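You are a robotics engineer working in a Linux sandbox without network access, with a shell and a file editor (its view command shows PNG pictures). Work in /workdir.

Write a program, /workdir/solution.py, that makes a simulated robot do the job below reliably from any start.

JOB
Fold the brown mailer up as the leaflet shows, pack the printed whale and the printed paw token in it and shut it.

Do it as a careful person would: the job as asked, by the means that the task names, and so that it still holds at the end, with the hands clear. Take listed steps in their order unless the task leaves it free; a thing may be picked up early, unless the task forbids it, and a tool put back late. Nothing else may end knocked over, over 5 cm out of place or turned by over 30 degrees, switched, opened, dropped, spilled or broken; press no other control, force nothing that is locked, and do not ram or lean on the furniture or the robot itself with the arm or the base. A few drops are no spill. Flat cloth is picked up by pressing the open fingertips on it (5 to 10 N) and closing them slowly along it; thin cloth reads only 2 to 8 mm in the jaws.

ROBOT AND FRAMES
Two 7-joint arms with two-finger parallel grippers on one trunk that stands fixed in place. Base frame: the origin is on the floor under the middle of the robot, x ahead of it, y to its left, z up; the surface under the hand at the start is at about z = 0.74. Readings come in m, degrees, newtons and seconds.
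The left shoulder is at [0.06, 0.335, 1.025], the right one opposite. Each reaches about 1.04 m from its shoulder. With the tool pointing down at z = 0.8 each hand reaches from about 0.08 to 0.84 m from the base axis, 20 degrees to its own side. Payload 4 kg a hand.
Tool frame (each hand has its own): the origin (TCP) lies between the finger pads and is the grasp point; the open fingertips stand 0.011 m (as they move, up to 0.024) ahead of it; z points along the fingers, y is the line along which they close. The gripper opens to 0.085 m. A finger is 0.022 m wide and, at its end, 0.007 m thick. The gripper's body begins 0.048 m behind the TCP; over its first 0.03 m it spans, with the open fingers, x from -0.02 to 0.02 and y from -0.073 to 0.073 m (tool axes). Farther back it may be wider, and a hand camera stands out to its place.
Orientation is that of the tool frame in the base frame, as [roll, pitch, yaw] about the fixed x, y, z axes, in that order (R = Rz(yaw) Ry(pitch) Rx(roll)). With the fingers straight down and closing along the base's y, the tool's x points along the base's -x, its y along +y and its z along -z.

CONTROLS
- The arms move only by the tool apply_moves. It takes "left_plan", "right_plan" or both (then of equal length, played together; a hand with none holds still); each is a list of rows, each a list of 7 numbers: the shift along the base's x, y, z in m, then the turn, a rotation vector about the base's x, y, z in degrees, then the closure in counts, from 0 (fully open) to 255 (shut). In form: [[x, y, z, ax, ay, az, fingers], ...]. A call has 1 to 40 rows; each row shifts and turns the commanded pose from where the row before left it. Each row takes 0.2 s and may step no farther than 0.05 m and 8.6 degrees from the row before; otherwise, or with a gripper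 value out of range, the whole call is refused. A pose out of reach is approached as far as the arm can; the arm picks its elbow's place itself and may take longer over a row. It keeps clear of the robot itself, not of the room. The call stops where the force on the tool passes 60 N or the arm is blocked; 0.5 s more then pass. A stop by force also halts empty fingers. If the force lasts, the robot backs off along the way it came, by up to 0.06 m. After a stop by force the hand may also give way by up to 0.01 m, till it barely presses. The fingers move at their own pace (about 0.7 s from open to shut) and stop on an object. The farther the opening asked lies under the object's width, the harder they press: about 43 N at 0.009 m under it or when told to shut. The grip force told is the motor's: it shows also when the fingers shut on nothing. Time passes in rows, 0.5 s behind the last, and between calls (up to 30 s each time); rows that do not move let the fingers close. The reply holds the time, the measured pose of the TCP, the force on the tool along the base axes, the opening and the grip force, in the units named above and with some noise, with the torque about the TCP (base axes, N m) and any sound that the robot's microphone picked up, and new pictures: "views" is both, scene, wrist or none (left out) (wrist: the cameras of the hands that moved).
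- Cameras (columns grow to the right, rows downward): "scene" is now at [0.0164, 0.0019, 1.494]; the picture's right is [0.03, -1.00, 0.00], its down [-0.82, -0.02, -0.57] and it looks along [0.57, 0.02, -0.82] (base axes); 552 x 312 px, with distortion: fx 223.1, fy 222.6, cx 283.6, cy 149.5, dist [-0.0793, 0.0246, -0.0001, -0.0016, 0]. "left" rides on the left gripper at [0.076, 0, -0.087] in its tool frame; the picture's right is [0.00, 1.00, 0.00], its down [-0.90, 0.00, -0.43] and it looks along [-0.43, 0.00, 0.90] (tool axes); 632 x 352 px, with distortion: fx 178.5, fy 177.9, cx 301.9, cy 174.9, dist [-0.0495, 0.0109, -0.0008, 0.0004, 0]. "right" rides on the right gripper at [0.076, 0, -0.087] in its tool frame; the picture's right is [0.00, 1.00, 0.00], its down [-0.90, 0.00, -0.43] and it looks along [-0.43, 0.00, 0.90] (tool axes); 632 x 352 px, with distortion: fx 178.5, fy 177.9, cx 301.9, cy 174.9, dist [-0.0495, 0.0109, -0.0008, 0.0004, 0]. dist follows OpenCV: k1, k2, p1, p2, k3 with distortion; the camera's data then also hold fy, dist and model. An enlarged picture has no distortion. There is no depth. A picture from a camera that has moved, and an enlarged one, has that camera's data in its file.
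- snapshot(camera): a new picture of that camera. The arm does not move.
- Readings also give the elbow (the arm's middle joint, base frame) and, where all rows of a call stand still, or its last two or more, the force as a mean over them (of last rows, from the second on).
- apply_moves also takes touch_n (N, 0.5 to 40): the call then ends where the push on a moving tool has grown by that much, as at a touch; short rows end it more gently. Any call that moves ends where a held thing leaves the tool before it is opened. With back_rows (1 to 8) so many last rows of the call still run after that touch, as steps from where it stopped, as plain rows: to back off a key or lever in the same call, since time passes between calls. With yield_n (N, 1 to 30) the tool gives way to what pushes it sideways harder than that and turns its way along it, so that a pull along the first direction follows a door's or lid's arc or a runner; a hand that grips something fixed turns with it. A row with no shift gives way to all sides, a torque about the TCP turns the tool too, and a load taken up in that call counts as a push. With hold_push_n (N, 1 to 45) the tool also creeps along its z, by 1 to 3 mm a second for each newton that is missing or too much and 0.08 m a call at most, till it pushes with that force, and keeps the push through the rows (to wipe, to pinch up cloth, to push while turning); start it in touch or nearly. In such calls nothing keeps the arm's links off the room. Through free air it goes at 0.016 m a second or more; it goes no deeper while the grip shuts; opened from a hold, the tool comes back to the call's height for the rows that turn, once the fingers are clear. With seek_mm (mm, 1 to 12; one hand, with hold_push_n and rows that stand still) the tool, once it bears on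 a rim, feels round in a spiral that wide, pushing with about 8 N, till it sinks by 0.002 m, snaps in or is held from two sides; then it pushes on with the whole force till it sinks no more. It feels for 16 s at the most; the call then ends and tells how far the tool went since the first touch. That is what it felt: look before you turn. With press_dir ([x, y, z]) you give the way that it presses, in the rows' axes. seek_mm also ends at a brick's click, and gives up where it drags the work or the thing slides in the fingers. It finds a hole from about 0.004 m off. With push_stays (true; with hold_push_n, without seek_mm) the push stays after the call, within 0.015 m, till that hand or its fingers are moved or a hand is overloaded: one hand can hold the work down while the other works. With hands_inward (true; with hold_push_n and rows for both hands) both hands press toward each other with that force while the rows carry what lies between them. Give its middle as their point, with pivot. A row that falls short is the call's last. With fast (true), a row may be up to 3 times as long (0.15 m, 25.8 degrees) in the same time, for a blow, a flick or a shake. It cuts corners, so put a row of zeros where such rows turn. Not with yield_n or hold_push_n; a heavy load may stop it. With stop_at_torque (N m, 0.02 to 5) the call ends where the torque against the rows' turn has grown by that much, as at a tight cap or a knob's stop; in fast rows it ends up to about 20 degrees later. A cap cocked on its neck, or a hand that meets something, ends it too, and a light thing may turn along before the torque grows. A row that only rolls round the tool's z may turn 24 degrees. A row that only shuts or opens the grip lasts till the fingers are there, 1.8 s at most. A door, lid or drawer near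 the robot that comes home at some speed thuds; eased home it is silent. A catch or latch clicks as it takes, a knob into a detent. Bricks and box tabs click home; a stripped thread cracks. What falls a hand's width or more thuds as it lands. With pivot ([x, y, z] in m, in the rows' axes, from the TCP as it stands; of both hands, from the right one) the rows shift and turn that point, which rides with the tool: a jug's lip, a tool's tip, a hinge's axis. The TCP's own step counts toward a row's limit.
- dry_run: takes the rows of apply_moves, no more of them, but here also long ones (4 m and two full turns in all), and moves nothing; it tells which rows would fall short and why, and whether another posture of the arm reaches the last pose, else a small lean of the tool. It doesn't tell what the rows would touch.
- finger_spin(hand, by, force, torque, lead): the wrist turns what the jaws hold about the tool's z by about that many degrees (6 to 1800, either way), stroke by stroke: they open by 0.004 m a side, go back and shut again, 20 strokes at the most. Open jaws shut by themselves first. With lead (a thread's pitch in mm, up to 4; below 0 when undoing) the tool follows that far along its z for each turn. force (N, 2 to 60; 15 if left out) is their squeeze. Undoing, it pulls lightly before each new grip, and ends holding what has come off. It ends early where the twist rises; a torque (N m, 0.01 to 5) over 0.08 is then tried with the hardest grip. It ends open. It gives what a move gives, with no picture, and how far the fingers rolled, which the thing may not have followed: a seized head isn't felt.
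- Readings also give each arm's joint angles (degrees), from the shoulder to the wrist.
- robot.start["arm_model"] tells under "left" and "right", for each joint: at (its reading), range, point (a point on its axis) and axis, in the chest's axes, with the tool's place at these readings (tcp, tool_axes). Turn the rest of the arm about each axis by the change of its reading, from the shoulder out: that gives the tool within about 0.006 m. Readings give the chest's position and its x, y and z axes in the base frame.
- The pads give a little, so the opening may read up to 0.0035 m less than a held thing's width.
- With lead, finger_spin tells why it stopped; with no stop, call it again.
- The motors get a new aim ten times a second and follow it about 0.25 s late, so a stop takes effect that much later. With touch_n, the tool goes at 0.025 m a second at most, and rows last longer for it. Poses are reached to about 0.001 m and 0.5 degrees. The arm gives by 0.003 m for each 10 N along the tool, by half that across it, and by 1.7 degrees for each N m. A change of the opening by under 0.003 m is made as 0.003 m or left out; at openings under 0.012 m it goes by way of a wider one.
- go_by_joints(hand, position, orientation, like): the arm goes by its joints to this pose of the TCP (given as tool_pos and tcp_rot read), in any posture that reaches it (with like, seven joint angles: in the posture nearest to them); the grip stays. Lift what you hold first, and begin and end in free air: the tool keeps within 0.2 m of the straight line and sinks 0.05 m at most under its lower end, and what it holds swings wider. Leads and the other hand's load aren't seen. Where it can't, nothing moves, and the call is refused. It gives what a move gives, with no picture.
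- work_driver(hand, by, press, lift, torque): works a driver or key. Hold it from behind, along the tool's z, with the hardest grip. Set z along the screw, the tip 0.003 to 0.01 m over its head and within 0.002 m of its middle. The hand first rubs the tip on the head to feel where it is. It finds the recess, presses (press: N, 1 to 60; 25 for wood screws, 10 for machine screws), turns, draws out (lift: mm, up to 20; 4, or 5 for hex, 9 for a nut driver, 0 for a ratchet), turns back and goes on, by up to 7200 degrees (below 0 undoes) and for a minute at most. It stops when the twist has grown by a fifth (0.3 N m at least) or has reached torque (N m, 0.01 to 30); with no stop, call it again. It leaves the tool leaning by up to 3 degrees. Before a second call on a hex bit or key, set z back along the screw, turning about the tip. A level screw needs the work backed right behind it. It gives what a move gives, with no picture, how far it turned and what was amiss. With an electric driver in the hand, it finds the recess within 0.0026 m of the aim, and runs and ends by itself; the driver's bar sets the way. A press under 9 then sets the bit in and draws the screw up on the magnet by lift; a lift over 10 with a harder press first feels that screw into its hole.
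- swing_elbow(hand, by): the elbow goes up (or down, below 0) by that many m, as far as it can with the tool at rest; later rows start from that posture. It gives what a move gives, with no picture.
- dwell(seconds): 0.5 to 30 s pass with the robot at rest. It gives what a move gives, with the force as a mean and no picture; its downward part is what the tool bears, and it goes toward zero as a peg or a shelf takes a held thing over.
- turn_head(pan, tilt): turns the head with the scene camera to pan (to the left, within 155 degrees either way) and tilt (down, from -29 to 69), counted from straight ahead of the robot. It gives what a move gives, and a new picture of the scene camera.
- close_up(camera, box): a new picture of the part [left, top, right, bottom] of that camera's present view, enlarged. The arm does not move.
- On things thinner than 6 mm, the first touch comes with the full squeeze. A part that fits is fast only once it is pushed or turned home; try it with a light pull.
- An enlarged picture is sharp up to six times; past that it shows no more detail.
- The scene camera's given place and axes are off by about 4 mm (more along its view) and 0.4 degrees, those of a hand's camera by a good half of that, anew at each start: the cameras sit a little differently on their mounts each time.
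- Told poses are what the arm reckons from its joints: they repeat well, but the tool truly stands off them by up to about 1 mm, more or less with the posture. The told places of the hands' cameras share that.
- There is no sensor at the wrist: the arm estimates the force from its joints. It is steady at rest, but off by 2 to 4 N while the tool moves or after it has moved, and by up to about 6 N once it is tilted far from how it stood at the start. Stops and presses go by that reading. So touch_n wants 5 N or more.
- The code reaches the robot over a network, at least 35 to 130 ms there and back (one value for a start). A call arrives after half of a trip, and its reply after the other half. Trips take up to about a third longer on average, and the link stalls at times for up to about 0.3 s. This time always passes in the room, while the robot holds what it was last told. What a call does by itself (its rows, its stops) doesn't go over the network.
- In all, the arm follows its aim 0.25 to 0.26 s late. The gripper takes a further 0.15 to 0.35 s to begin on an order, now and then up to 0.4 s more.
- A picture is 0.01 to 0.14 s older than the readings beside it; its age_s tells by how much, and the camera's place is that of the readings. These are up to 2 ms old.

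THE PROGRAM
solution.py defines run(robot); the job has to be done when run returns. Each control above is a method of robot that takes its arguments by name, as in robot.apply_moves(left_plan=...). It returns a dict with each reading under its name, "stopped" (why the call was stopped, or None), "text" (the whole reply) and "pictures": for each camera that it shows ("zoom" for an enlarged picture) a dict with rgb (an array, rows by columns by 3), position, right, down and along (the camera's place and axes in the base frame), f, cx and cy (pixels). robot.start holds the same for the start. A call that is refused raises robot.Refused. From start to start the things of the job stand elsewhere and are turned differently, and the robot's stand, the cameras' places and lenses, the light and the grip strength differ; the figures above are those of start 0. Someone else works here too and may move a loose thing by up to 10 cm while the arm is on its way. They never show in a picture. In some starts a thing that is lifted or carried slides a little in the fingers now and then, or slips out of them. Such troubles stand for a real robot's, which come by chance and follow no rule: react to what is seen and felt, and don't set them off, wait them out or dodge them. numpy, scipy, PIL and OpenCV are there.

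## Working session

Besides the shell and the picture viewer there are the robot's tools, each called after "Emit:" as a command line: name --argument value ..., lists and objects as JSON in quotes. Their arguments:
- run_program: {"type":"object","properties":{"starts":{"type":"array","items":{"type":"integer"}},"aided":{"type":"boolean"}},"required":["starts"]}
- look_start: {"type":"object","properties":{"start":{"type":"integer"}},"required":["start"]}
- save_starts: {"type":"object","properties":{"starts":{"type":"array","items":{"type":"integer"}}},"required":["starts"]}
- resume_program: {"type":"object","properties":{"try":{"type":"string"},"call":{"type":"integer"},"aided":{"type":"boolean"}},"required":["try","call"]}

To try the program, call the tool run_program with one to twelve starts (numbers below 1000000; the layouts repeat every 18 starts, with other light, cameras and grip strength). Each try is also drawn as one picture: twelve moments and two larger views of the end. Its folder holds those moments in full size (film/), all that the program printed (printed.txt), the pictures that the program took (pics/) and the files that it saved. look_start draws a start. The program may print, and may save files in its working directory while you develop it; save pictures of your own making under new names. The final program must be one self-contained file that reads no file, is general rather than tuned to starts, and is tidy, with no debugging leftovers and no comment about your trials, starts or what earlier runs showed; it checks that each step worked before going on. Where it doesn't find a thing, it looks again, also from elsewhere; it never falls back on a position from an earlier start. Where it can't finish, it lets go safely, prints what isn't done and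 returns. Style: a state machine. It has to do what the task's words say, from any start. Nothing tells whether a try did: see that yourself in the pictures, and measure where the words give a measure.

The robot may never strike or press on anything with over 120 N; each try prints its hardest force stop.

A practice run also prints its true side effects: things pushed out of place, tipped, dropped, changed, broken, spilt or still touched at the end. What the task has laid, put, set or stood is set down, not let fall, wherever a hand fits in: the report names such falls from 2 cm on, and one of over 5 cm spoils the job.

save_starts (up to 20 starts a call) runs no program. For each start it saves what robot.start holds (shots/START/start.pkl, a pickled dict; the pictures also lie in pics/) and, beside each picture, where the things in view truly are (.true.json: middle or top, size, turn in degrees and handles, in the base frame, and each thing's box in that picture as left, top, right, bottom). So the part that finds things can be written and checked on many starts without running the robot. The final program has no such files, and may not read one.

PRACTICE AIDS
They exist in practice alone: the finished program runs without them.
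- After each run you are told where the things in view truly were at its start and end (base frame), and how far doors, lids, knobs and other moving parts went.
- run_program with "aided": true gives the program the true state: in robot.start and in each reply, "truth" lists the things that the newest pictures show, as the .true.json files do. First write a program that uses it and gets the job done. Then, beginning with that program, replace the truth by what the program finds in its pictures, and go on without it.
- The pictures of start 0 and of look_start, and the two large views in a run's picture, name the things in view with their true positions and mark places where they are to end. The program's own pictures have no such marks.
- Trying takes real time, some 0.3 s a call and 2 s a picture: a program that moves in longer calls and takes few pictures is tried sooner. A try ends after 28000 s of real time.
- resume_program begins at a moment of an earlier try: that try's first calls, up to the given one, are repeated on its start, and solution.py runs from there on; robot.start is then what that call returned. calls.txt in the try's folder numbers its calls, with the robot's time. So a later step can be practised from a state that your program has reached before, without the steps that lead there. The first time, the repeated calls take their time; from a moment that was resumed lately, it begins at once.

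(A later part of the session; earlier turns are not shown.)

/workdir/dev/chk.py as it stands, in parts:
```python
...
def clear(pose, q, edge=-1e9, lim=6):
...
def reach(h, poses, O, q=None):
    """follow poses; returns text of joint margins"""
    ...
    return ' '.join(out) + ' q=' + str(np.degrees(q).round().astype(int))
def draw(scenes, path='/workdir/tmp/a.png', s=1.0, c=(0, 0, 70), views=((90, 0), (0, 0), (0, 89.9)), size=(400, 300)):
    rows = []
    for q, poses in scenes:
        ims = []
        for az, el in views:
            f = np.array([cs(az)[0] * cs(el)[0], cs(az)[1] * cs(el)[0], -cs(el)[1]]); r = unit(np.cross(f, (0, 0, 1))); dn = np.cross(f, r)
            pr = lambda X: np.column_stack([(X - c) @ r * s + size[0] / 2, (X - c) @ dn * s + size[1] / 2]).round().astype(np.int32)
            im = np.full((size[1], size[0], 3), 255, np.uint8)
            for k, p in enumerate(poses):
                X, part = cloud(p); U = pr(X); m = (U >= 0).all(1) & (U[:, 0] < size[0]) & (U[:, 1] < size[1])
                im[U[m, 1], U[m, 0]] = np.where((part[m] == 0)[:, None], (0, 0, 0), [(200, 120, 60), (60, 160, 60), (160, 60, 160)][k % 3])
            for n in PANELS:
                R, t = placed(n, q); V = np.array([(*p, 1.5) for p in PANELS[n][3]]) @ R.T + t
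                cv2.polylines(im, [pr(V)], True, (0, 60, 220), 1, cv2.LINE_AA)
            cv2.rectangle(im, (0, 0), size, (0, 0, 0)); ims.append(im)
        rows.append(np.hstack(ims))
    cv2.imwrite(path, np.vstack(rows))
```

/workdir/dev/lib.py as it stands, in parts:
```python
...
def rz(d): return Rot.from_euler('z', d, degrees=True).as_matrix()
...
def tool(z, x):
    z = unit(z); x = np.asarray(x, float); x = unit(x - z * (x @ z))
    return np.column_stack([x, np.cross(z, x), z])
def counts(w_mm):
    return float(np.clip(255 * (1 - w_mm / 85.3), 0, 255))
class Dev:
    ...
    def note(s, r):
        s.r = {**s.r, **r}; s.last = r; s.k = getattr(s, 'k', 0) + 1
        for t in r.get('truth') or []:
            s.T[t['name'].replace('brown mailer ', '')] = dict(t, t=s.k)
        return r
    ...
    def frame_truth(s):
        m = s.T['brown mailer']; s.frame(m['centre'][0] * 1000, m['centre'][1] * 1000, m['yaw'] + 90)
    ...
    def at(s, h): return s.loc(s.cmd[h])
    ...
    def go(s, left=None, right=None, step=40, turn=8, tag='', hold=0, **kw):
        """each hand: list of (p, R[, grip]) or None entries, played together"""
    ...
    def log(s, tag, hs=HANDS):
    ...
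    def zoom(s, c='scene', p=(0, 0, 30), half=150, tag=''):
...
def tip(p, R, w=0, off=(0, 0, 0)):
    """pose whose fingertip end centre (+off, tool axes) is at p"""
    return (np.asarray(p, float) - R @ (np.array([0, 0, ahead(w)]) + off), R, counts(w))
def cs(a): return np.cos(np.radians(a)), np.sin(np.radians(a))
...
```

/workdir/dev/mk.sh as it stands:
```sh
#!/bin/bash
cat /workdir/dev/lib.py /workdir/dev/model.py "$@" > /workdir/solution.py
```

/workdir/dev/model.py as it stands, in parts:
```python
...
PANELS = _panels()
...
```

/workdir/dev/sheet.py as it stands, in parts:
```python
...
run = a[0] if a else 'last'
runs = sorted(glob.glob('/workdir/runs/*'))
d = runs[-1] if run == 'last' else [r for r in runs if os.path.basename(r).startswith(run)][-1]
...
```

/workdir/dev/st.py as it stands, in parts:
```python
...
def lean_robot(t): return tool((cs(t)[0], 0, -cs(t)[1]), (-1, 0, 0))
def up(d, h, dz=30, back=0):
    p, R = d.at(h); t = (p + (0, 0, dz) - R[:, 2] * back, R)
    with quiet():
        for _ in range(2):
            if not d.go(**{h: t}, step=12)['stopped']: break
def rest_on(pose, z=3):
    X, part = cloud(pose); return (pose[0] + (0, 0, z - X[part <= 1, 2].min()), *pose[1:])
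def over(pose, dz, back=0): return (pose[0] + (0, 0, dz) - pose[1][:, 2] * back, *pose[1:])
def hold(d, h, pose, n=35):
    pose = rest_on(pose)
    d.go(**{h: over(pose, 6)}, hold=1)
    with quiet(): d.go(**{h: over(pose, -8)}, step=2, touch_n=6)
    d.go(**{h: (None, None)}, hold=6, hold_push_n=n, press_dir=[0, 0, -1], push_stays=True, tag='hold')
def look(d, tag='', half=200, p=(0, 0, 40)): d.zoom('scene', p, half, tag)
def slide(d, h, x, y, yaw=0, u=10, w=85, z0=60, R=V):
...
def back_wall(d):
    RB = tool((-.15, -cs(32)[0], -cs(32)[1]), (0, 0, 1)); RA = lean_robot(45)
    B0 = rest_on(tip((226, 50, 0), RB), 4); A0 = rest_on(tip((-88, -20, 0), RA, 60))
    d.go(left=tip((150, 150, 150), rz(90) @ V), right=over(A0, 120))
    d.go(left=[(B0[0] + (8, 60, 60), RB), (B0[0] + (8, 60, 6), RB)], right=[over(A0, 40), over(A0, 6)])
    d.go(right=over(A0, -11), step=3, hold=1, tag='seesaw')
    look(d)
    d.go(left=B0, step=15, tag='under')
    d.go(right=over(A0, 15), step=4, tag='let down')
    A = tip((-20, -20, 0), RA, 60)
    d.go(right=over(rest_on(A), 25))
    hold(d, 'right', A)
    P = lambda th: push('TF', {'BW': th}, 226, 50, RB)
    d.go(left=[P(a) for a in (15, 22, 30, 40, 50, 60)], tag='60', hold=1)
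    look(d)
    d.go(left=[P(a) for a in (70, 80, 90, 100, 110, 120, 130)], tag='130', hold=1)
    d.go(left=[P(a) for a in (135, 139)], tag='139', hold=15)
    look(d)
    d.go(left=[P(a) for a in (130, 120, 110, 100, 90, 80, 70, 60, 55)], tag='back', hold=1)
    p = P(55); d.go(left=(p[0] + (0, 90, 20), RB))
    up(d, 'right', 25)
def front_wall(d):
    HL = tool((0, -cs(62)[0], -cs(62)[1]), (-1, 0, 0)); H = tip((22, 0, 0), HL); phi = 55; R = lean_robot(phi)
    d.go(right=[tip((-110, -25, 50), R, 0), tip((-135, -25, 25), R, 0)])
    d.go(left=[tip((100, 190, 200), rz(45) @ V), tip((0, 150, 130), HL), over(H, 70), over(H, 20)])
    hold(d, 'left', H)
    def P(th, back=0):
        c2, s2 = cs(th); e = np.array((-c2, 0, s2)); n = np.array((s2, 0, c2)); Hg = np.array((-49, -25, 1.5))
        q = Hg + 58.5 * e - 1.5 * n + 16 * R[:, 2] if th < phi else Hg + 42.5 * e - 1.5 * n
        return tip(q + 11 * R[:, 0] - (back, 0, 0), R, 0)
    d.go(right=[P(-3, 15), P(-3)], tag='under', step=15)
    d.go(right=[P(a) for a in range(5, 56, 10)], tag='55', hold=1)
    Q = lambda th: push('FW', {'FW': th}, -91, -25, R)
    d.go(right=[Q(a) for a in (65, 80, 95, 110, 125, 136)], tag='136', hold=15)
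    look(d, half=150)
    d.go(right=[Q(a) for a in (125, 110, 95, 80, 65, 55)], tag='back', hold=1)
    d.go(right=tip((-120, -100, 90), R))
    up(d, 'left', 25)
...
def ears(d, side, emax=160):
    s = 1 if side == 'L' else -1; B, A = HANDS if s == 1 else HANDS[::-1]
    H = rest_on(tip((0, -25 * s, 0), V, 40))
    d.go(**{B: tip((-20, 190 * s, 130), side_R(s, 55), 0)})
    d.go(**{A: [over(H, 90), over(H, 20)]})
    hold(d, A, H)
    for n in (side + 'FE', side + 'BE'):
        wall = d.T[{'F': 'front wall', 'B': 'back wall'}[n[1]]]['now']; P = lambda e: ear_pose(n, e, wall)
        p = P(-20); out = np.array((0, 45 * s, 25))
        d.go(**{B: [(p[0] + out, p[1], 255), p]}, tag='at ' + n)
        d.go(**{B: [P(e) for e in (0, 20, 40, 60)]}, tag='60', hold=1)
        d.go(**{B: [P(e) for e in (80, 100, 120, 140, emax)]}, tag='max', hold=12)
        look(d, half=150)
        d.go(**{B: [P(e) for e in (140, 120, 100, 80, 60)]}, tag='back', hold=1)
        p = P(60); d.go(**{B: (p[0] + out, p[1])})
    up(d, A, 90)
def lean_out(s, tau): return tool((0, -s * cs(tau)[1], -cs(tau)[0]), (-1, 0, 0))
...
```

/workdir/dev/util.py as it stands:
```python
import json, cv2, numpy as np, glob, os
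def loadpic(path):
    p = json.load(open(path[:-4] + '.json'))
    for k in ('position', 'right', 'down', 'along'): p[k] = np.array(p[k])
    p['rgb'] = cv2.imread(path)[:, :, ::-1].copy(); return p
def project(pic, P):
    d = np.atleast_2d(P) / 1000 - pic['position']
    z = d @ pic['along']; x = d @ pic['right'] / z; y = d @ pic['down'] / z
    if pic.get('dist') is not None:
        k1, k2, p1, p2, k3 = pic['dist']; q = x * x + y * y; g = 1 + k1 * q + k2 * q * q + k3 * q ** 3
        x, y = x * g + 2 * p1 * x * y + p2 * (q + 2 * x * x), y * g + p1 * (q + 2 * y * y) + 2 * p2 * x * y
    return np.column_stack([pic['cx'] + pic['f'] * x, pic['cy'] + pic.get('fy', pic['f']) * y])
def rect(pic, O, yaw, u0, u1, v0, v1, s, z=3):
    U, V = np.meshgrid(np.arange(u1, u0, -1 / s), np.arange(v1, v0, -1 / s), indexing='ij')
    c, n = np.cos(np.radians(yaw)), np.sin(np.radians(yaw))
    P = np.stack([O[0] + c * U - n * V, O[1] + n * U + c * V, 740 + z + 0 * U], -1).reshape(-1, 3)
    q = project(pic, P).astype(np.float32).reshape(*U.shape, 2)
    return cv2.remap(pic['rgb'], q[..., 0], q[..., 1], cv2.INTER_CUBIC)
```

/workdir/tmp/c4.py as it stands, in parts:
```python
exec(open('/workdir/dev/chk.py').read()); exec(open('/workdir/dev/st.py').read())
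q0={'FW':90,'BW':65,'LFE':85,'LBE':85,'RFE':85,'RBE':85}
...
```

Emit:
run_program --starts '[0]' --aided true

```text
start 0: the program ran to its end; ended at 11 s after 8 calls; force stops 0; side effects: none; picture: runs/020_start0/film.png
truly, at the start (base frame, m): brown mailer middle [0.54, -0.032, 0.741], turned -79.0 degrees; printed whale middle [0.546, 0.302, 0.748], turned 154.0 degrees; brown mailer inside top [0.544, -0.031, 0.743], turned -79.0 degrees; printed paw token middle [0.565, -0.351, 0.748], turned -108.0 degrees; brown mailer left inner wall middle [0.506, 0.142, 0.741], turned to -0.0 degrees (shut 90.0, open 0.0); brown mailer right front ear middle [0.484, -0.146, 0.741], turned to -0.0 degrees (shut 90.0, open 0.0); brown mailer right inner wall middle [0.575, -0.206, 0.741], turned to -0.0 degrees (shut 90.0, open 0.0); brown mailer right wall top middle [0.569, -0.175, 0.741], turned to -0.0 degrees (shut 90.0, open 0.0); brown mailer left wall top middle [0.512, 0.111, 0.741], turned to -0.0 degrees (shut 90.0, open 0.0); brown mailer left front ear middle [0.445, 0.052, 0.741], turned to -0.0 degrees (shut 90.0, open 0.0); brown mailer right outer wall middle [0.562, -0.143, 0.741], turned to -0.0 degrees (shut 90.0, open 0.0); brown mailer left outer wall middle [0.518, 0.079, 0.741], turned to -0.0 degrees (shut 90.0, open 0.0); brown mailer left back ear middle [0.596, 0.082, 0.741], turned to 0.0 degrees (shut 90.0, open 0.0); brown mailer right back ear middle [0.635, -0.116, 0.741], turned to 0.0 degrees (shut 90.0, open 0.0); brown mailer front wall middle [0.464, -0.047, 0.741], turned to 0.0 degrees (shut 90.0, open 0.0); shipping box middle [0.688, -0.338, 0.77], turned 87.0 degrees
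truly, at the end (base frame, m): brown mailer middle [0.54, -0.032, 0.741], turned -79.0 degrees; printed whale middle [0.546, 0.302, 0.748], turned 154.0 degrees; brown mailer inside top [0.544, -0.031, 0.743], turned -79.0 degrees; printed paw token middle [0.565, -0.351, 0.748], turned -108.0 degrees; brown mailer left front ear middle [0.445, 0.052, 0.741], turned to -0.0 degrees (shut 90.0, open 0.0); brown mailer left outer wall middle [0.518, 0.079, 0.741], turned to -0.0 degrees (shut 90.0, open 0.0); brown mailer left wall top middle [0.512, 0.111, 0.741], turned to -0.0 degrees (shut 90.0, open 0.0); brown mailer left inner wall middle [0.506, 0.142, 0.741], turned to -0.0 degrees (shut 90.0, open 0.0); brown mailer front wall middle [0.464, -0.047, 0.741], turned to 0.0 degrees (shut 90.0, open 0.0); brown mailer left back ear middle [0.596, 0.082, 0.741], turned to 0.0 degrees (shut 90.0, open 0.0); brown mailer back wall middle [0.618, -0.017, 0.741], turned to -0.0 degrees (shut 90.0, open 0.0); brown mailer left lid wing middle [0.675, 0.09, 0.741], turned to 0.0 degrees (shut 90.0, open 0.0); brown mailer right front ear middle [0.484, -0.146, 0.741], turned to -0.0 degrees (shut 90.0, open 0.0); brown mailer right outer wall middle [0.562, -0.143, 0.741], turned to -0.0 degrees (shut 90.0, open 0.0); brown mailer lid middle [0.693, -0.002, 0.741], turned to -0.0 degrees (shut 90.0, open 0.0); brown mailer right back ear middle [0.635, -0.116, 0.741], turned to 0.0 degrees (shut 90.0, open 0.0)
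truly, parts that move: brown mailer left inner wall turns from 90 (shut) to 0 (open) degrees: -0 at the start, -0 to -0 on the way, -0 at the end; brown mailer right front ear turns from 90 (shut) to 0 (open) degrees: -0 at the start, -0 to -0 on the way, -0 at the end; brown mailer right inner wall turns from 90 (shut) to 0 (open) degrees: -0 at the start, -0 to -0 on the way, -0 at the end; brown mailer right wall top turns from 90 (shut) to 0 (open) degrees: -0 at the start, -0 to -0 on the way, -0 at the end; brown mailer left wall top turns from 90 (shut) to 0 (open) degrees: -0 at the start, -0 to -0 on the way, -0 at the end; brown mailer left front ear turns from 90 (shut) to 0 (open) degrees: -0 at the start, -0 to -0 on the way, -0 at the end; brown mailer right outer wall turns from 90 (shut) to 0 (open) degrees: -0 at the start, -0 to -0 on the way, -0 at the end; brown mailer left outer wall turns from 90 (shut) to 0 (open) degrees: -0 at the start, -0 to -0 on the way, -0 at the end
#2 zoom left   >  | M [0. 0. 1.] yaw 11.0 tilt 0
#3 t7  | L [109.9 101.6  88.7] e[0. 0. 0.] 0.0d F[1.2 1.3 1.5] w85.3 || left hand out of reach, approached as far as the arm can: row 1 (row 1: joint 4, 6 at its end (1 is at the shoulder); short by 0.038 m and 0.0 degrees)
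#4 zoom left   >  | M [0. 0. 1.] yaw 11.0 tilt 0
#6 zoom left   >  | M [0. 0. 1.] yaw 11.0 tilt 0
#8 zoom left   >  | M [0. 0. 1.] yaw 11.0 tilt 0
[540. -32. 740.] {'name': 'brown mailer', 'centre': [0.54, -0.032, 0.741], 'size': [0.166, 0.098, 0.003], 'yaw': -79.0, 'tilt': 0, 'foot_top_z': [0.74, 0.743], 't': 9}
```

```bash
cd /workdir; cat > tmp/r1.py <<'EOF'
import sys; sys.path.insert(0,'/workdir/dev')
from util import *
exec(open('/workdir/dev/lib.py').read()); exec(open('/workdir/dev/model.py').read())
fs=sorted(glob.glob(sorted(glob.glob('/workdir/runs/*'))[-1]+'/pics/*zoom.png')); print(fs)
ims=[]
for f,(u0,u1,v0,v1) in zip((fs[0],fs[3]),((40,118,65,135),(-118,-40,65,135))):
    pic=loadpic(f); s=8; im=rect(pic,(540,-32),11,u0,u1,v0,v1,s).copy()
    for u in range(-120,120,10): cv2.line(im,(0,int((u1-u)*s)),(12,int((u1-u)*s)),(255,255,0)); cv2.putText(im,str(u),(14,int((u1-u)*s)+4),0,.4,(255,255,0))
    for v in range(70,140,10): cv2.line(im,(int((v1-v)*s),0),(int((v1-v)*s),12),(255,255,0)); cv2.putText(im,str(v),(int((v1-v)*s)-8,24),0,.4,(255,255,0))
    for n in PANELS: cv2.polylines(im,[np.array([((v1-v)*s,(u1-u)*s) for u,v in PANELS[n][3]]).astype(np.int32)],True,(0,255,255),1)
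    ims.append(im[:,:,::-1])
cv2.imwrite('/workdir/tmp/a.png',np.hstack(ims))
EOF
python3 tmp/r1.py
```

```text
['/workdir/runs/020_start0/pics/003_zoom.png', '/workdir/runs/020_start0/pics/005_zoom.png', '/workdir/runs/020_start0/pics/007_zoom.png', '/workdir/runs/020_start0/pics/010_zoom.png']
```

View /workdir/tmp/a.png

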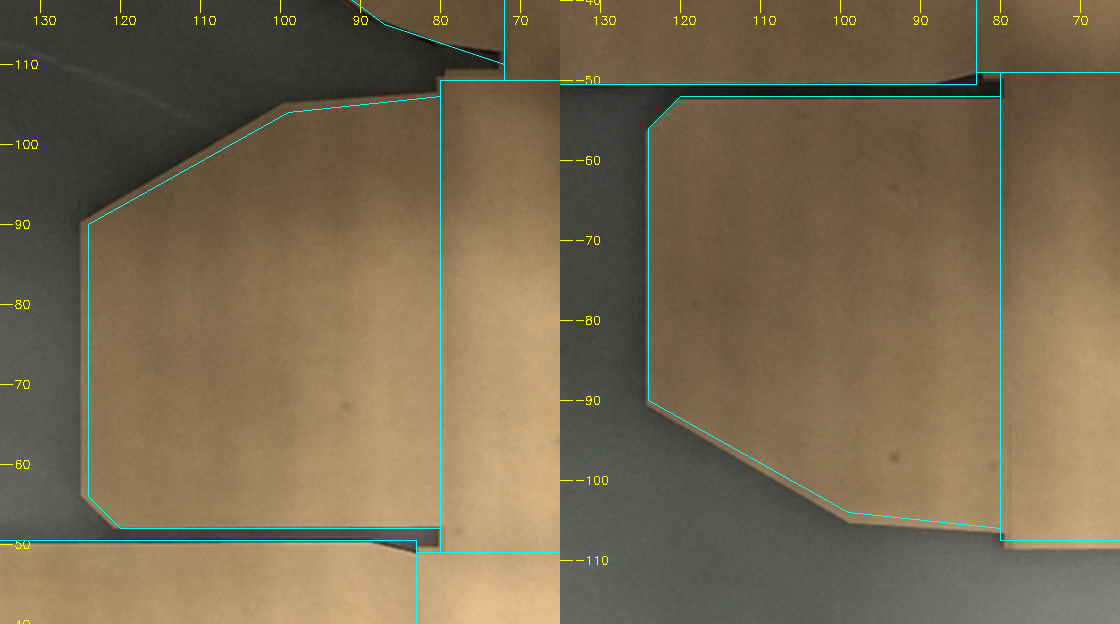

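```bash
cd /workdir; cat > dev/e17.py <<'EOF'
def run(robot):
    d = Dev(robot, grip={'right':255}); d.frame_truth()
    p,R=d.at('left')
    d.go(left=(p,R,counts(14)), hold=3)
    d.go(left=(p+(-20,2,0),R), step=5, tag='shift')
    d.go(right=(None,None,counts(40)), hold=4, tag='let go')
    up(d,'right',20,60)
    P=rest_on(tip((32,73,0),lean_out(-1,45),0),62.4)
    d.go(right=[over(P,25,70),over(P,10)], hold=2, tag='over')
    look(d,half=150)
    for dz in (2,-1,-3,-5,-7,-10,-13):
        r=d.go(right=over(P,dz), step=2, hold=2, tag=f'down {dz}')
    look(d,half=150)
    d.go(left=(None,None,counts(9)), hold=3, tag='pinch')
    d.go(left=(None,None,counts(30)), hold=3, tag='open')
    up(d,'right',20,80)
    up(d,'left',90)
    d.go(left=tip((0,220,200),V), right=tip((-150,0,130),lean_robot(55),85))
    d.zoom('right',(0,50,30),130)
EOF
dev/mk.sh dev/st.py dev/e17.py
```

```text
(no output)
```

Emit:
resume_program --try "018_start0" --call 117 --aided true

```text
start 0: the program ran to its end; ended at 234 s after 21 calls; force stops 0; side effects: order box left side is still touched; order box left inner is still touched; picture: runs/021_start0/film.png
truly, at the start (base frame, m): brown mailer middle [0.54, -0.032, 0.741], turned -79.0 degrees; printed whale middle [0.546, 0.302, 0.748], turned 154.0 degrees; brown mailer inside top [0.544, -0.031, 0.743], turned -79.0 degrees; printed paw token middle [0.565, -0.351, 0.748], turned -108.0 degrees; brown mailer left inner wall middle [0.506, 0.142, 0.741], turned to -0.0 degrees (shut 90.0, open 0.0); brown mailer right front ear middle [0.484, -0.146, 0.741], turned to -0.0 degrees (shut 90.0, open 0.0); brown mailer right inner wall middle [0.575, -0.206, 0.741], turned to -0.0 degrees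 (shut 90.0, open 0.0); brown mailer right wall top middle [0.569, -0.175, 0.741], turned to -0.0 degrees (shut 90.0, open 0.0); brown mailer left wall top middle [0.512, 0.111, 0.741], turned to -0.0 degrees (shut 90.0, open 0.0); brown mailer left front ear middle [0.445, 0.052, 0.741], turned to -0.0 degrees (shut 90.0, open 0.0); brown mailer right outer wall middle [0.562, -0.143, 0.741], turned to -0.0 degrees (shut 90.0, open 0.0); brown mailer left outer wall middle [0.518, 0.079, 0.741], turned to -0.0 degrees (shut 90.0, open 0.0); brown mailer left back ear middle [0.596, 0.082, 0.741], turned to 0.0 degrees (shut 90.0, open 0.0); brown mailer right back ear middle [0.635, -0.116, 0.741], turned to 0.0 degrees (shut 90.0, open 0.0); brown mailer front wall middle [0.464, -0.047, 0.741], turned to 0.0 degrees (shut 90.0, open 0.0); shipping box middle [0.688, -0.338, 0.77], turned 87.0 degrees
truly, at the end (base frame, m): brown mailer middle [0.447, 0.139, 0.884], turned -90.0 degrees; printed whale middle [0.546, 0.302, 0.748], turned 154.0 degrees; brown mailer inside top [0.45, 0.139, 0.882], turned -90.0 degrees; printed paw token middle [0.565, -0.351, 0.748], turned -108.0 degrees; brown mailer left front ear middle [0.453, 0.218, 0.932], turned to 89.9 degrees (shut 90.0, open 0.0); brown mailer left wall top middle [0.496, 0.219, 0.919], turned to 56.5 degrees (shut 90.0, open 0.0); brown mailer left inner wall middle [0.474, 0.216, 0.904], turned to 122.3 degrees (shut 90.0, open 0.0); brown mailer left outer wall middle [0.471, 0.222, 0.901], turned to 90.5 degrees (shut 90.0, open 0.0); brown mailer front wall middle [0.438, 0.138, 0.946], turned to 75.8 degrees (shut 90.0, open 0.0); brown mailer left back ear middle [0.501, 0.219, 0.867], turned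 to 89.9 degrees (shut 90.0, open 0.0); brown mailer right wall top middle [0.448, -0.007, 0.884], turned to 0.1 degrees (shut 90.0, open 0.0); brown mailer right outer wall middle [0.447, 0.026, 0.884], turned to 0.3 degrees (shut 90.0, open 0.0); brown mailer right inner wall middle [0.448, -0.039, 0.884], turned to 0.1 degrees (shut 90.0, open 0.0); brown mailer back wall middle [0.504, 0.139, 0.846], turned to 59.1 degrees (shut 90.0, open 0.0); brown mailer right front ear middle [0.447, 0.041, 0.937], turned to 33.7 degrees (shut 90.0, open 0.0); brown mailer left lid wing middle [0.58, 0.233, 0.851], turned to 0.1 degrees (shut 90.0, open 0.0)
truly, parts that move: brown mailer left inner wall turns from 90 (shut) to 0 (open) degrees: -0 at the start, -0 to 122.4 on the way, 122.3 at the end; brown mailer right front ear turns from 90 (shut) to 0 (open) degrees: -0 at the start, -0 to 85.8 on the way, 33.7 at the end; brown mailer right inner wall turns from 90 (shut) to 0 (open) degrees: -0 at the start, -0 to 0.1 on the way, 0.1 at the end; brown mailer right wall top turns from 90 (shut) to 0 (open) degrees: -0 at the start, -0 to 0.1 on the way, 0.1 at the end; brown mailer left wall top turns from 90 (shut) to 0 (open) degrees: -0 at the start, -0 to 72.5 on the way, 56.5 at the end; brown mailer left front ear turns from 90 (shut) to 0 (open) degrees: -0 at the start, -0 to 90.1 on the way, 89.9 at the end; brown mailer right outer wall turns from 90 (shut) to 0 (open) degrees: -0 at the start, -0 to 9.9 on the way, 0.3 at the end; brown mailer left outer wall turns from 90 (shut) to 0 (open) degrees: -0 at the start, -0 to 90.5 on the way, 90.5 at the end
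 RBE=86.5 RFE=85.6 ROW=0.4 | M [-2.  5.  2.] yaw 0.0 tilt 0
#5 t212 over | R [32.2 54.3 93.5] e[ 0.2 -1.6 -1. ] 0.1d F[1.  0.1 1.6] w0.0  > BW=59.7 FW=78.9 LBE=89.2 LFE=89.3 LIW=107.8 LOW=89.6 LWT=64.4 RBE=86.5 TF=1.3 | M [-2.  5.  2.] yaw 0.0 tilt 0
#7 zoom scene   > BW=59.7 FW=78.9 LBE=89.2 LFE=89.3 LIW=107.8 LOW=89.6 LWT=64.4 RBE=86.5 TF=1.3 | M [-2.  5.  2.] yaw 0.0 tilt 0
#8 t214 down 2 | R [32.2 54.2 85.8] e[ 0.2 -1.7 -0.7] 0.1d F[0.6 0.4 2.5] w0.0  > BW=59.7 FW=78.9 LBE=89.2 LFE=89.3 LIW=107.8 LOW=89.6 LWT=64.3 RBE=86.5 RFE=85.6 TF=1.3 | M [-2.  5.  2.] yaw 0.0 tilt 0
#9 t216 down -1 | R [32.5 54.3 82.6] e[ 0.5 -1.6 -0.9] 0.1d F[0.4 0.8 1.8] w0.0  > BW=59.7 FW=78.9 LBE=89.2 LFE=89.3 LIW=107.8 LOW=89.6 LWT=64.3 RBE=86.5 RFE=85.6 TF=1.3 | M [-2.  5.  2.] yaw 0.0 tilt 0
#10 t217 down -3 | R [31.7 54.1 80.3] e[-0.3 -1.8 -1.2] 0.1d F[0.5 0.  1.1] w0.0  > BW=59.7 FW=78.9 LBE=89.2 LFE=89.3 LIW=107.8 LOW=89.6 LWT=64.3 RBE=86.5 RFE=85.6 TF=1.3 | M [-2.  5.  2.] yaw 0.0 tilt 0
#11 t218 down -5 | R [31.7 54.1 78.5] e[-0.3 -1.8 -1. ] 0.1d F[-0.5  0.2  1.6] w0.0  > BW=59.7 FW=78.9 LBE=89.2 LFE=89.3 LIW=107.8 LOW=89.6 LWT=64.3 RBE=86.5 RFE=85.6 TF=1.3 | M [-2.  5.  2.] yaw 0.0 tilt 0
#12 t219 down -7 | R [32.1 54.4 76.4] e[ 0.1 -1.5 -1.1] 0.1d F[-0.1  0.7  1.1] w0.0  > BW=59.7 FW=78.9 LBE=89.2 LFE=89.3 LIW=107.8 LOW=89.6 LWT=64.3 RBE=86.5 RFE=85.6 TF=1.3 | M [-2.  5.  2.] yaw 0.0 tilt 0
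#13 t221 down -10 | R [32.  55.1 73.7] e[ 0.  -0.8 -0.8] 0.1d F[ 0.  -0.1  1.6] w0.0  > BW=59.7 FW=78.9 LBE=89.2 LFE=89.3 LIW=107.8 LOW=89.6 LWT=64.3 RBE=86.5 RFE=85.6 TF=1.3 | M [-2.  5.  2.] yaw 0.0 tilt 0
#14 t222 down -13 | R [32.2 54.8 70.9] e[ 0.2 -1.1 -0.6] 0.1d F[0.7 0.7 2. ] w0.0  > BW=59.7 FW=78.9 LBE=89.2 LFE=89.3 LIW=107.8 LOW=89.6 LWT=64.3 RBE=86.5 RFE=85.6 TF=1.3 | M [-2.  5.  2.] yaw 0.0 tilt 0
#15 zoom scene   > BW=59.7 FW=78.9 LBE=89.2 LFE=89.3 LIW=107.8 LOW=89.6 LWT=64.3 RBE=86.5 RFE=85.6 TF=1.3 | M [-2.  5.  2.] yaw 0.0 tilt 0
#16 t225 pinch | L [-26.8  83.4  52.7] e[0.  1.1 0.2] 0.4d F[-2.5  2.2  1.1] w9.4  > BW=59.7 FW=78.9 LBE=89.8 LFE=89.7 LIW=116.3 LOW=90.2 LWT=63.2 RBE=86.5 RFE=85.6 TF=1.3 | M [-2.  4.  2.] yaw 0.0 tilt 1
#17 t227 open | L [-26.7  83.4  52.9] e[0.1 1.1 0.4] 0.4d F[-1.9  1.8  1.9] w30.2  > BW=59.7 FW=78.8 LBE=88.3 LFE=88.9 LIW=94.8 LOW=88.1 LWT=56.7 RBE=86.5 RFE=85.6 TF=1.3 | M [-3. 10.  1.] yaw -1.0 tilt 0
#21 zoom right   > BW=59.1 FW=75.8 LBE=89.9 LFE=89.9 LIW=122.3 LOW=90.5 LWT=56.5 RFE=33.7 ROW=0.3 | M [-26. 141. 144.] yaw 0.0 tilt 55
```

```bash
cd /workdir; cat > dev/e17.py <<'EOF'
def run(robot):
    d = Dev(robot, grip={'right':255}); d.frame_truth()
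    P=rest_on(tip((32,83,0),lean_out(-1,45),0),62.4)
    d.go(right=[over(P,25,70),over(P,10)], hold=2, tag='over')
    for dz in (1,-1,-3,-5,-7,-10,-13):
        r=d.go(right=over(P,dz), step=2, hold=2, tag=f'down {dz}')
    look(d,half=150)
    d.go(left=(None,None,counts(9)), hold=3, tag='pinch')
    d.go(left=(None,None,counts(30)), hold=3, tag='open')
    up(d,'right',20,80)
    d.go(left=(None,None,counts(60)), hold=3, tag='open')
    up(d,'left',90)
    d.go(left=tip((0,220,200),V,85), right=tip((-150,0,130),lean_robot(55),85))
    d.zoom('right',(0,50,30),130)
EOF
dev/mk.sh dev/st.py dev/e17.py; sed -n '118,123p' runs/021_start0/calls.txt
```

```text
118 201.8 s apply_moves
119 203.4 s apply_moves
120 206.4 s apply_moves
121 208.4 s apply_moves
122 212.4 s apply_moves
123 212.5 s snapshot
```

Emit:
resume_program --try "021_start0" --call 121 --aided true

```text
start 0: the program ran to its end; ended at 236 s after 17 calls; force stops 0; side effects: none; picture: runs/022_start0/film.png
truly, at the start (base frame, m): brown mailer middle [0.54, -0.032, 0.741], turned -79.0 degrees; printed whale middle [0.546, 0.302, 0.748], turned 154.0 degrees; brown mailer inside top [0.544, -0.031, 0.743], turned -79.0 degrees; printed paw token middle [0.565, -0.351, 0.748], turned -108.0 degrees; brown mailer left inner wall middle [0.506, 0.142, 0.741], turned to -0.0 degrees (shut 90.0, open 0.0); brown mailer right front ear middle [0.484, -0.146, 0.741], turned to -0.0 degrees (shut 90.0, open 0.0); brown mailer right inner wall middle [0.575, -0.206, 0.741], turned to -0.0 degrees (shut 90.0, open 0.0); brown mailer right wall top middle [0.569, -0.175, 0.741], turned to -0.0 degrees (shut 90.0, open 0.0); brown mailer left wall top middle [0.512, 0.111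, 0.741], turned to -0.0 degrees (shut 90.0, open 0.0); brown mailer left front ear middle [0.445, 0.052, 0.741], turned to -0.0 degrees (shut 90.0, open 0.0); brown mailer right outer wall middle [0.562, -0.143, 0.741], turned to -0.0 degrees (shut 90.0, open 0.0); brown mailer left outer wall middle [0.518, 0.079, 0.741], turned to -0.0 degrees (shut 90.0, open 0.0); brown mailer left back ear middle [0.596, 0.082, 0.741], turned to 0.0 degrees (shut 90.0, open 0.0); brown mailer right back ear middle [0.635, -0.116, 0.741], turned to 0.0 degrees (shut 90.0, open 0.0); brown mailer front wall middle [0.464, -0.047, 0.741], turned to 0.0 degrees (shut 90.0, open 0.0); shipping box middle [0.688, -0.338, 0.77], turned 87.0 degrees
truly, at the end (base frame, m): brown mailer middle [0.406, 0.011, 0.786], turned -96.0 degrees; printed whale middle [0.546, 0.302, 0.748], turned 154.0 degrees; brown mailer inside top [0.409, 0.011, 0.783], turned -96.0 degrees; printed paw token middle [0.565, -0.351, 0.748], turned -108.0 degrees; brown mailer front wall middle [0.405, 0.011, 0.85], turned to 72.7 degrees (shut 90.0, open 0.0); brown mailer right front ear middle [0.411, -0.071, 0.834], turned to 85.5 degrees (shut 90.0, open 0.0); brown mailer left front ear middle [0.426, 0.092, 0.834], turned to 84.3 degrees (shut 90.0, open 0.0); brown mailer right outer wall middle [0.395, -0.101, 0.786], turned to 1.2 degrees (shut 90.0, open 0.0); brown mailer left wall top middle [0.461, 0.127, 0.808], turned to 39.6 degrees (shut 90.0, open 0.0); brown mailer left outer wall middle [0.436, 0.111, 0.796], turned to 51.2 degrees (shut 90.0, open 0.0); brown mailer right wall top middle [0.393, -0.134, 0.786], turned to 0.9 degrees (shut 90.0, open 0.0); brown mailer left inner wall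 middle [0.473, 0.1, 0.815], turned to 63.3 degrees (shut 90.0, open 0.0); brown mailer right back ear middle [0.448, -0.075, 0.763], turned to 86.4 degrees (shut 90.0, open 0.0); brown mailer back wall middle [0.457, 0.006, 0.742], turned to 62.8 degrees (shut 90.0, open 0.0); brown mailer left back ear middle [0.464, 0.088, 0.763], turned to 83.2 degrees (shut 90.0, open 0.0); brown mailer right inner wall middle [0.391, -0.166, 0.787], turned to 0.6 degrees (shut 90.0, open 0.0)
truly, parts that move: brown mailer left inner wall turns from 90 (shut) to 0 (open) degrees: -0 at the start, -0 to 112.4 on the way, 63.3 at the end; brown mailer right front ear turns from 90 (shut) to 0 (open) degrees: -0 at the start, -0 to 85.7 on the way, 85.5 at the end; brown mailer right inner wall turns from 90 (shut) to 0 (open) degrees: -0 at the start, -0 to 0.6 on the way, 0.6 at the end; brown mailer right wall top turns from 90 (shut) to 0 (open) degrees: -0 at the start, -0 to 0.9 on the way, 0.9 at the end; brown mailer left wall top turns from 90 (shut) to 0 (open) degrees: -0 at the start, -0 to 70.6 on the way, 39.6 at the end; brown mailer left front ear turns from 90 (shut) to 0 (open) degrees: -0 at the start, -0 to 89.5 on the way, 84.3 at the end; brown mailer right outer wall turns from 90 (shut) to 0 (open) degrees: -0 at the start, -0 to 1.2 on the way, 1.2 at the end; brown mailer left outer wall turns from 90 (shut) to 0 (open) degrees: -0 at the start, -0 to 90.1 on the way, 51.2 at the end
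7 63.4 95.1] e[ 1.7 -2.5  0.6] 0.4d F[ 1.2 -7.2  6. ] w0.0  > BW=59.7 FW=78.9 LBE=89.2 LFE=89.3 LIW=107.9 LOW=89.6 LWT=64.8 RBE=86.5 RFE=85.6 TF=1.3 | M [1. 6. 2.] yaw 1.0 tilt 0
#2 t214 down 1 | R [33.2 64.1 85.6] e[ 1.2 -1.8  0.1] 0.5d F[ 0.8 -6.3  5.2] w0.0  > BW=59.7 FW=78.9 LBE=89.2 LFE=89.3 LIW=107.9 LOW=89.6 LWT=64.7 RBE=86.5 RFE=85.6 TF=1.3 | M [1. 5. 2.] yaw 1.0 tilt 0
#3 t216 down -1 | R [33.1 63.6 83.1] e[ 1.1 -2.3 -0.4] 0.5d F[ 0.7 -6.   4.5] w0.0  > BW=59.7 FW=78.9 LBE=89.2 LFE=89.3 LIW=107.9 LOW=89.6 LWT=64.7 RBE=86.5 RFE=85.6 TF=1.3 | M [1. 5. 2.] yaw 1.0 tilt 0
#4 t217 down -3 | R [32.9 64.2 81.1] e[ 0.9 -1.7 -0.4] 0.4d F[ 0.9 -6.1  4.7] w0.0  > BW=59.7 FW=78.9 LBE=89.2 LFE=89.3 LIW=107.9 LOW=89.6 LWT=64.7 RBE=86.5 RFE=85.6 TF=1.3 | M [1. 5. 2.] yaw 1.0 tilt 0
#5 t218 down -5 | R [33.3 64.2 79.5] e[ 1.3 -1.7  0. ] 0.5d F[ 0.4 -5.9  4.1] w0.0  > BW=59.7 FW=78.9 LBE=89.2 LFE=89.3 LIW=107.9 LOW=89.6 LWT=64.6 RBE=86.5 RFE=85.6 TF=1.3 | M [1. 5. 2.] yaw 1.0 tilt 0
#6 t219 down -7 | R [33.5 64.3 79. ] e[ 1.5 -1.6  1.5] 0.5d F[-0.5 -6.9  7.4] w0.0  > BW=59.7 FW=78.9 LBE=89.2 LFE=89.3 LIW=107.6 LOW=89.5 LWT=64.9 RBE=86.5 RFE=85.6 TF=1.3 | M [1. 5. 2.] yaw 1.0 tilt 0
#7 t221 down -10 | R [33.1 64.5 78.4] e[ 1.1 -1.4  3.9] 0.8d F[-1.4 -7.9 11. ] w0.0  > BW=59.7 FW=78.9 LBE=89.1 LFE=89.3 LIW=105.8 LOW=89.5 LWT=66.8 RBE=86.5 RFE=85.6 TF=1.3 | M [1. 5. 2.] yaw 1.0 tilt 0
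#8 t222 down -13 | R [33.2 64.8 77.9] e[ 1.2 -1.1  6.4] 1.0d F[-1.9 -9.  16.2] w0.0  > BW=59.7 FW=79.0 LBE=89.1 LFE=89.3 LIW=102.5 LOW=89.3 LWT=70.4 RBE=86.5 RFE=85.6 TF=1.3 | M [2. 5. 2.] yaw 1.0 tilt 0
#10 zoom scene   > BW=59.7 FW=79.0 LBE=89.1 LFE=89.3 LIW=102.2 LOW=89.3 LWT=70.6 RBE=86.5 RFE=85.6 TF=1.3 | M [2. 5. 2.] yaw 1.0 tilt 0
#11 t224 pinch | L [-24.3  83.3  49.3] e[ 0.3  5.  -2.6] 0.7d F[-0.1  8.   2.4] w10.8  > BW=59.7 FW=79.1 LBE=89.3 LFE=89.5 LIW=108.0 LOW=89.7 LWT=70.4 RBE=86.5 RFE=85.6 TF=1.3 | M [3. 5. 1.] yaw 2.0 tilt 0
#12 t226 open | L [-24.7  84.6  49.4] e[-0.1  6.3 -2.5] 1.3d F[0.8 3.7 1.1] w29.9  > BW=59.7 FW=79.4 LBE=89.3 LFE=89.4 LIW=108.2 LOW=89.7 LWT=70.5 RBE=86.5 RFE=85.6 TF=1.3 | M [3. 5. 5.] yaw 2.0 tilt 3
#14 t230 open | L [-24.6  84.3  49.7] e[ 0.   6.  -2.2] 1.1d F[0.7 1.4 2. ] w60.1  > BW=59.9 FW=78.9 LBE=87.1 LFE=88.3 LIW=82.8 LOW=85.9 LWT=52.5 RBE=86.4 TF=1.3 | M [-2. 13.  1.] yaw 0.0 tilt 0
#17 zoom right   > BW=62.8 FW=72.7 LBE=83.2 LFE=84.3 LIW=63.3 LOW=51.2 LWT=39.6 RBE=86.4 RFE=85.5 RIW=0.6 ROW=1.2 RWT=0.9 | M [-65.   8.  46.] yaw -6.0 tilt 63
```

```bash
cd /workdir; cat > tmp/c5.py <<'EOF'
exec(open('/workdir/dev/chk.py').read()); exec(open('/workdir/dev/st.py').read())
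q={'BW':140,'LID':9,'TF':1,'LBE':-10,'RBE':-10}
for t,az,w,u,v in ((25,0,60,-18,-20),(28,0,60,-18,-20),(28,30,30,-18,-50),(28,45,20,-18,-55),(32,45,20,-18,-58),(28,60,15,-18,-60),(33,60,15,-18,-62),(28,75,10,-18,-62)):
    R=rz(az)@lean_robot(t); A=rest_on(tip((u,v,0),R,w))
    print(t,az,w,clear(A,q,-57,lim=12),[reach('right',[A],(x,0)) for x in (370,495)])
EOF
python3 tmp/c5.py
```

```text
25 0 60 {'base:pad': 0, 'FW:pad': 11, 'FW:link': 8, 'TF:body': 6, 'table:pad': 3} ['17/J4 q=[ 90  66  -2 128  96  67 -15]', '21/J4 q=[ 71  65   2 124 115  66 -10]']
28 0 60 {'base:pad': 0, 'FW:link': 10, 'LID:body': 9, 'TF:body': 0, 'table:pad': 3} ['16/J4 q=[ 86  63  -4 129  97  67 -13]', '21/J4 q=[ 67  63  -1 124 116  66  -7]']
28 30 30 {'base:pad': 0, 'base:link': 12, 'FW:pad': 8, 'FW:link': 11, 'LID:body': 10, 'TF:body': 8, 'RFE:link': 12, 'ROW:pad': 8, 'ROW:link': 11, 'RLW:link': 5, 'table:pad': 3} ['0/J4!101 q=[  47   94  -29  145  -35 -117 -175]', '1/J4 q=[  -2   94  -51  144   -2 -106 -121]']
28 45 20 {'base:pad': 0, 'FW:pad': 9, 'FW:link': 11, 'RFE:link': 11, 'ROW:pad': 7, 'ROW:link': 11, 'RLW:body': -1, 'table:pad': 3} ['0/J4!124 q=[  97  125   59  145  -20 -117   75]', '2/J4 q=[ -22   91  -50  143   10  -74 -107]']
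32 45 20 {'base:pad': 0, 'FW:pad': 10, 'LID:link': 12, 'ROW:pad': 6, 'RLW:pad': 11, 'RLW:link': -1, 'table:pad': 3} ['0/J4!103 q=[  79  103   49  145   -3 -117  115]', '2/J4 q=[-30 104 -69 143 172  73  99]']
28 60 15 {'base:pad': 0, 'FW:pad': 12, 'RFE:link': 11, 'ROW:pad': 6, 'ROW:link': 11, 'RLW:pad': 10, 'RLW:link': -1, 'table:pad': 3} ['0/J4!103 q=[-27  95 -36 145  28 -73 -98]', '11/J4 q=[-47 107 -72 134 159  40 128]']
33 60 15 {'base:pad': 0, 'LID:link': 12, 'ROW:pad': 5, 'RLW:back': 7, 'RLW:link': -1, 'table:pad': 3} ['0/J4!61 q=[  42   85   41  145   47 -117  175]', '11/J4 q=[-42 100 -73 134 154  43 124]']
28 75 10 {'base:pad': 0, 'RBE:link': 6, 'ROW:pad': 6, 'ROW:link': 11, 'RIW:cam': 0, 'RLW:pad': 7, 'RLW:link': -1, 'table:cam': -16} ['2/J4 q=[-44  91 -49 143  17 -29 -86]', '23/J4 q=[-45  91 -63 122 144   8 140]']
```

```bash
cd /workdir; head -5 runs/017_start0/printed.txt | cut -c1-150; sed -n '49,68p' runs/017_start0/calls.txt | tr '\n' ';'
python3 - <<'EOF'
s=open('dev/st.py').read()
s=s.replace("for a in (65, 80, 95, 110, 125, 136)], tag='136', hold=15)\n","for a in (65, 80, 95, 110, 125, 136, 143)], tag='143', hold=1); wait(d, 15, 'right')\n")
s=s.replace("def look(d,","def wait(d, t, h): d.note(d.robot.dwell(seconds=t)); d.n += 1; d.log('dwelt', [h])\ndef look(d,")
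s=s.replace('''    look(d)
    d.go(left=[P(a) for a in (70, 80, 90, 100, 110, 120, 130)], tag='130', hold=1)
    d.go(left=[P(a) for a in (135, 139)], tag='139', hold=15)
    look(d)
''','''    d.go(left=[P(a) for a in (70, 80, 90, 100, 110, 100, 90, 80, 70, 60, 50)], tag='110', hold=1)
    up(d, 'right', 40)
    F = tip((0, -165, 0), tool((0, cs(65)[0], -cs(65)[1]), (0, 1, 0)), 70)
    d.go(right=[tip((-30, -165, 60), V, 70), over(F, 30)])
    hold(d, 'right', F)
    d.go(left=[P(a) for a in (60, 70, 80, 90, 100, 110, 120, 130)], tag='130', hold=1)
    d.go(left=[P(a) for a in (136, 142)], tag='142', hold=1)
    d.go(left=[P(a) for a in (147,)], tag='147', hold=1); wait(d, 15, 'left')
    look(d)
''')
s=s.replace("d.go(right=[tip((-110, -25, 50), R, 0),","d.go(right=[tip((-60, -165, 90), V, 0), tip((-125, -25, 50), R, 0),")
s=s.replace("    look(d, half=150)\n        d.go(**{B: [P(e) for e in (140","    d.go(**{B: [P(e) for e in (140").replace("            d.go(**{B: [P(e) for e in (140","        d.go(**{B: [P(e) for e in (140")
open('dev/st.py','w').write(s)
EOF
grep -n "def ears" -A18 dev/st.py | tail -9
cat > dev/e18.py <<'EOF'
def run(robot):
    d = Dev(robot); d.frame_truth()
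    back_wall(d)
    front_wall(d)
    look(d)
EOF
dev/mk.sh dev/st.py dev/e18.py; sed -n '14,20p' runs/016_start0/calls.txt | tr '\n' ';'
```

```text
slid [0.473, -0.002, 0.741] 0.0
slid [0.471, -0.001, 0.741] 0.0
#16 t110 hold | R [ -0.7 -24.7  24.4] e[0. 0. 0.] 0.0d F[-7.6 -3.9 34.2] w42.5  > BW=66.8 FW=75.2 LFE=-1.0 LID=0.5 RFE=-1.0 | M [0. 0. 1.] yaw 0.0 til
#17 t113 at LFE | L [-86.3 116.8  28.8] e[-0.4  0.7 -0.4] 0.4d F[0.2 4.2 2. ] w0.0  > BW=66.8 FW=75.2 LFE=-1.0 LID=0.5 RFE=-1.0 | M [0. 0. 1.] yaw 0.0
#18 t114 60 | L [-34.8 125.7  42.4] e[ 0.2  0.4 -0.2] 0.5d F[-1.7  3.8 -0.4] w0.0  > BW=66.8 FW=86.9 LFE=49.8 LID=0.5 RFE=-1.0 | M [0. 0. 1.] yaw 0.0 
49 85.9 s apply_moves;50 87.5 s apply_moves;51 89.1 s apply_moves;52 90.8 s apply_moves;53 91.8 s apply_moves;54 92.6 s apply_moves;55 93.8 s apply_moves;56 95.4 s apply_moves;57 96.4 s apply_moves;58 97.3 s apply_moves;59 99.9 s apply_moves;60 102.9 s apply_moves;61 105.3 s apply_moves;62 106.3 s apply_moves;63 108.2 s apply_moves;64 110.1 s apply_moves;65 112.7 s apply_moves;66 114.3 s apply_moves;67 119.0 s apply_moves;68 119.1 s snapshot;95-        d.go(**{B: [P(e) for e in (0, 20, 40, 60)]}, tag='60', hold=1)
96-        d.go(**{B: [P(e) for e in (80, 100, 120, 140, emax)]}, tag='max', hold=12)
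97-        d.go(**{B: [P(e) for e in (140, 120, 100, 80, 60)]}, tag='back', hold=1)
98-        p = P(60); d.go(**{B: (p[0] + out, p[1])})
99-    up(d, A, 90)
100-def lean_out(s, tau): return tool((0, -s * cs(tau)[1], -cs(tau)[0]), (-1, 0, 0))
101-def turned(pose, axis, ang, pivot):
102-    Q = rot(axis, ang); return (Q @ (pose[0] - pivot) + pivot, Q @ pose[1], *pose[2:])
103-def flap_pose(side, ow, rho, tau, w=0, r=42, u=-15):
14 19.8 s apply_moves;15 20.8 s apply_moves;16 23.2 s apply_moves;17 26.2 s apply_moves;18 28.8 s apply_moves;19 30.8 s apply_moves;20 30.9 s close_up;
```

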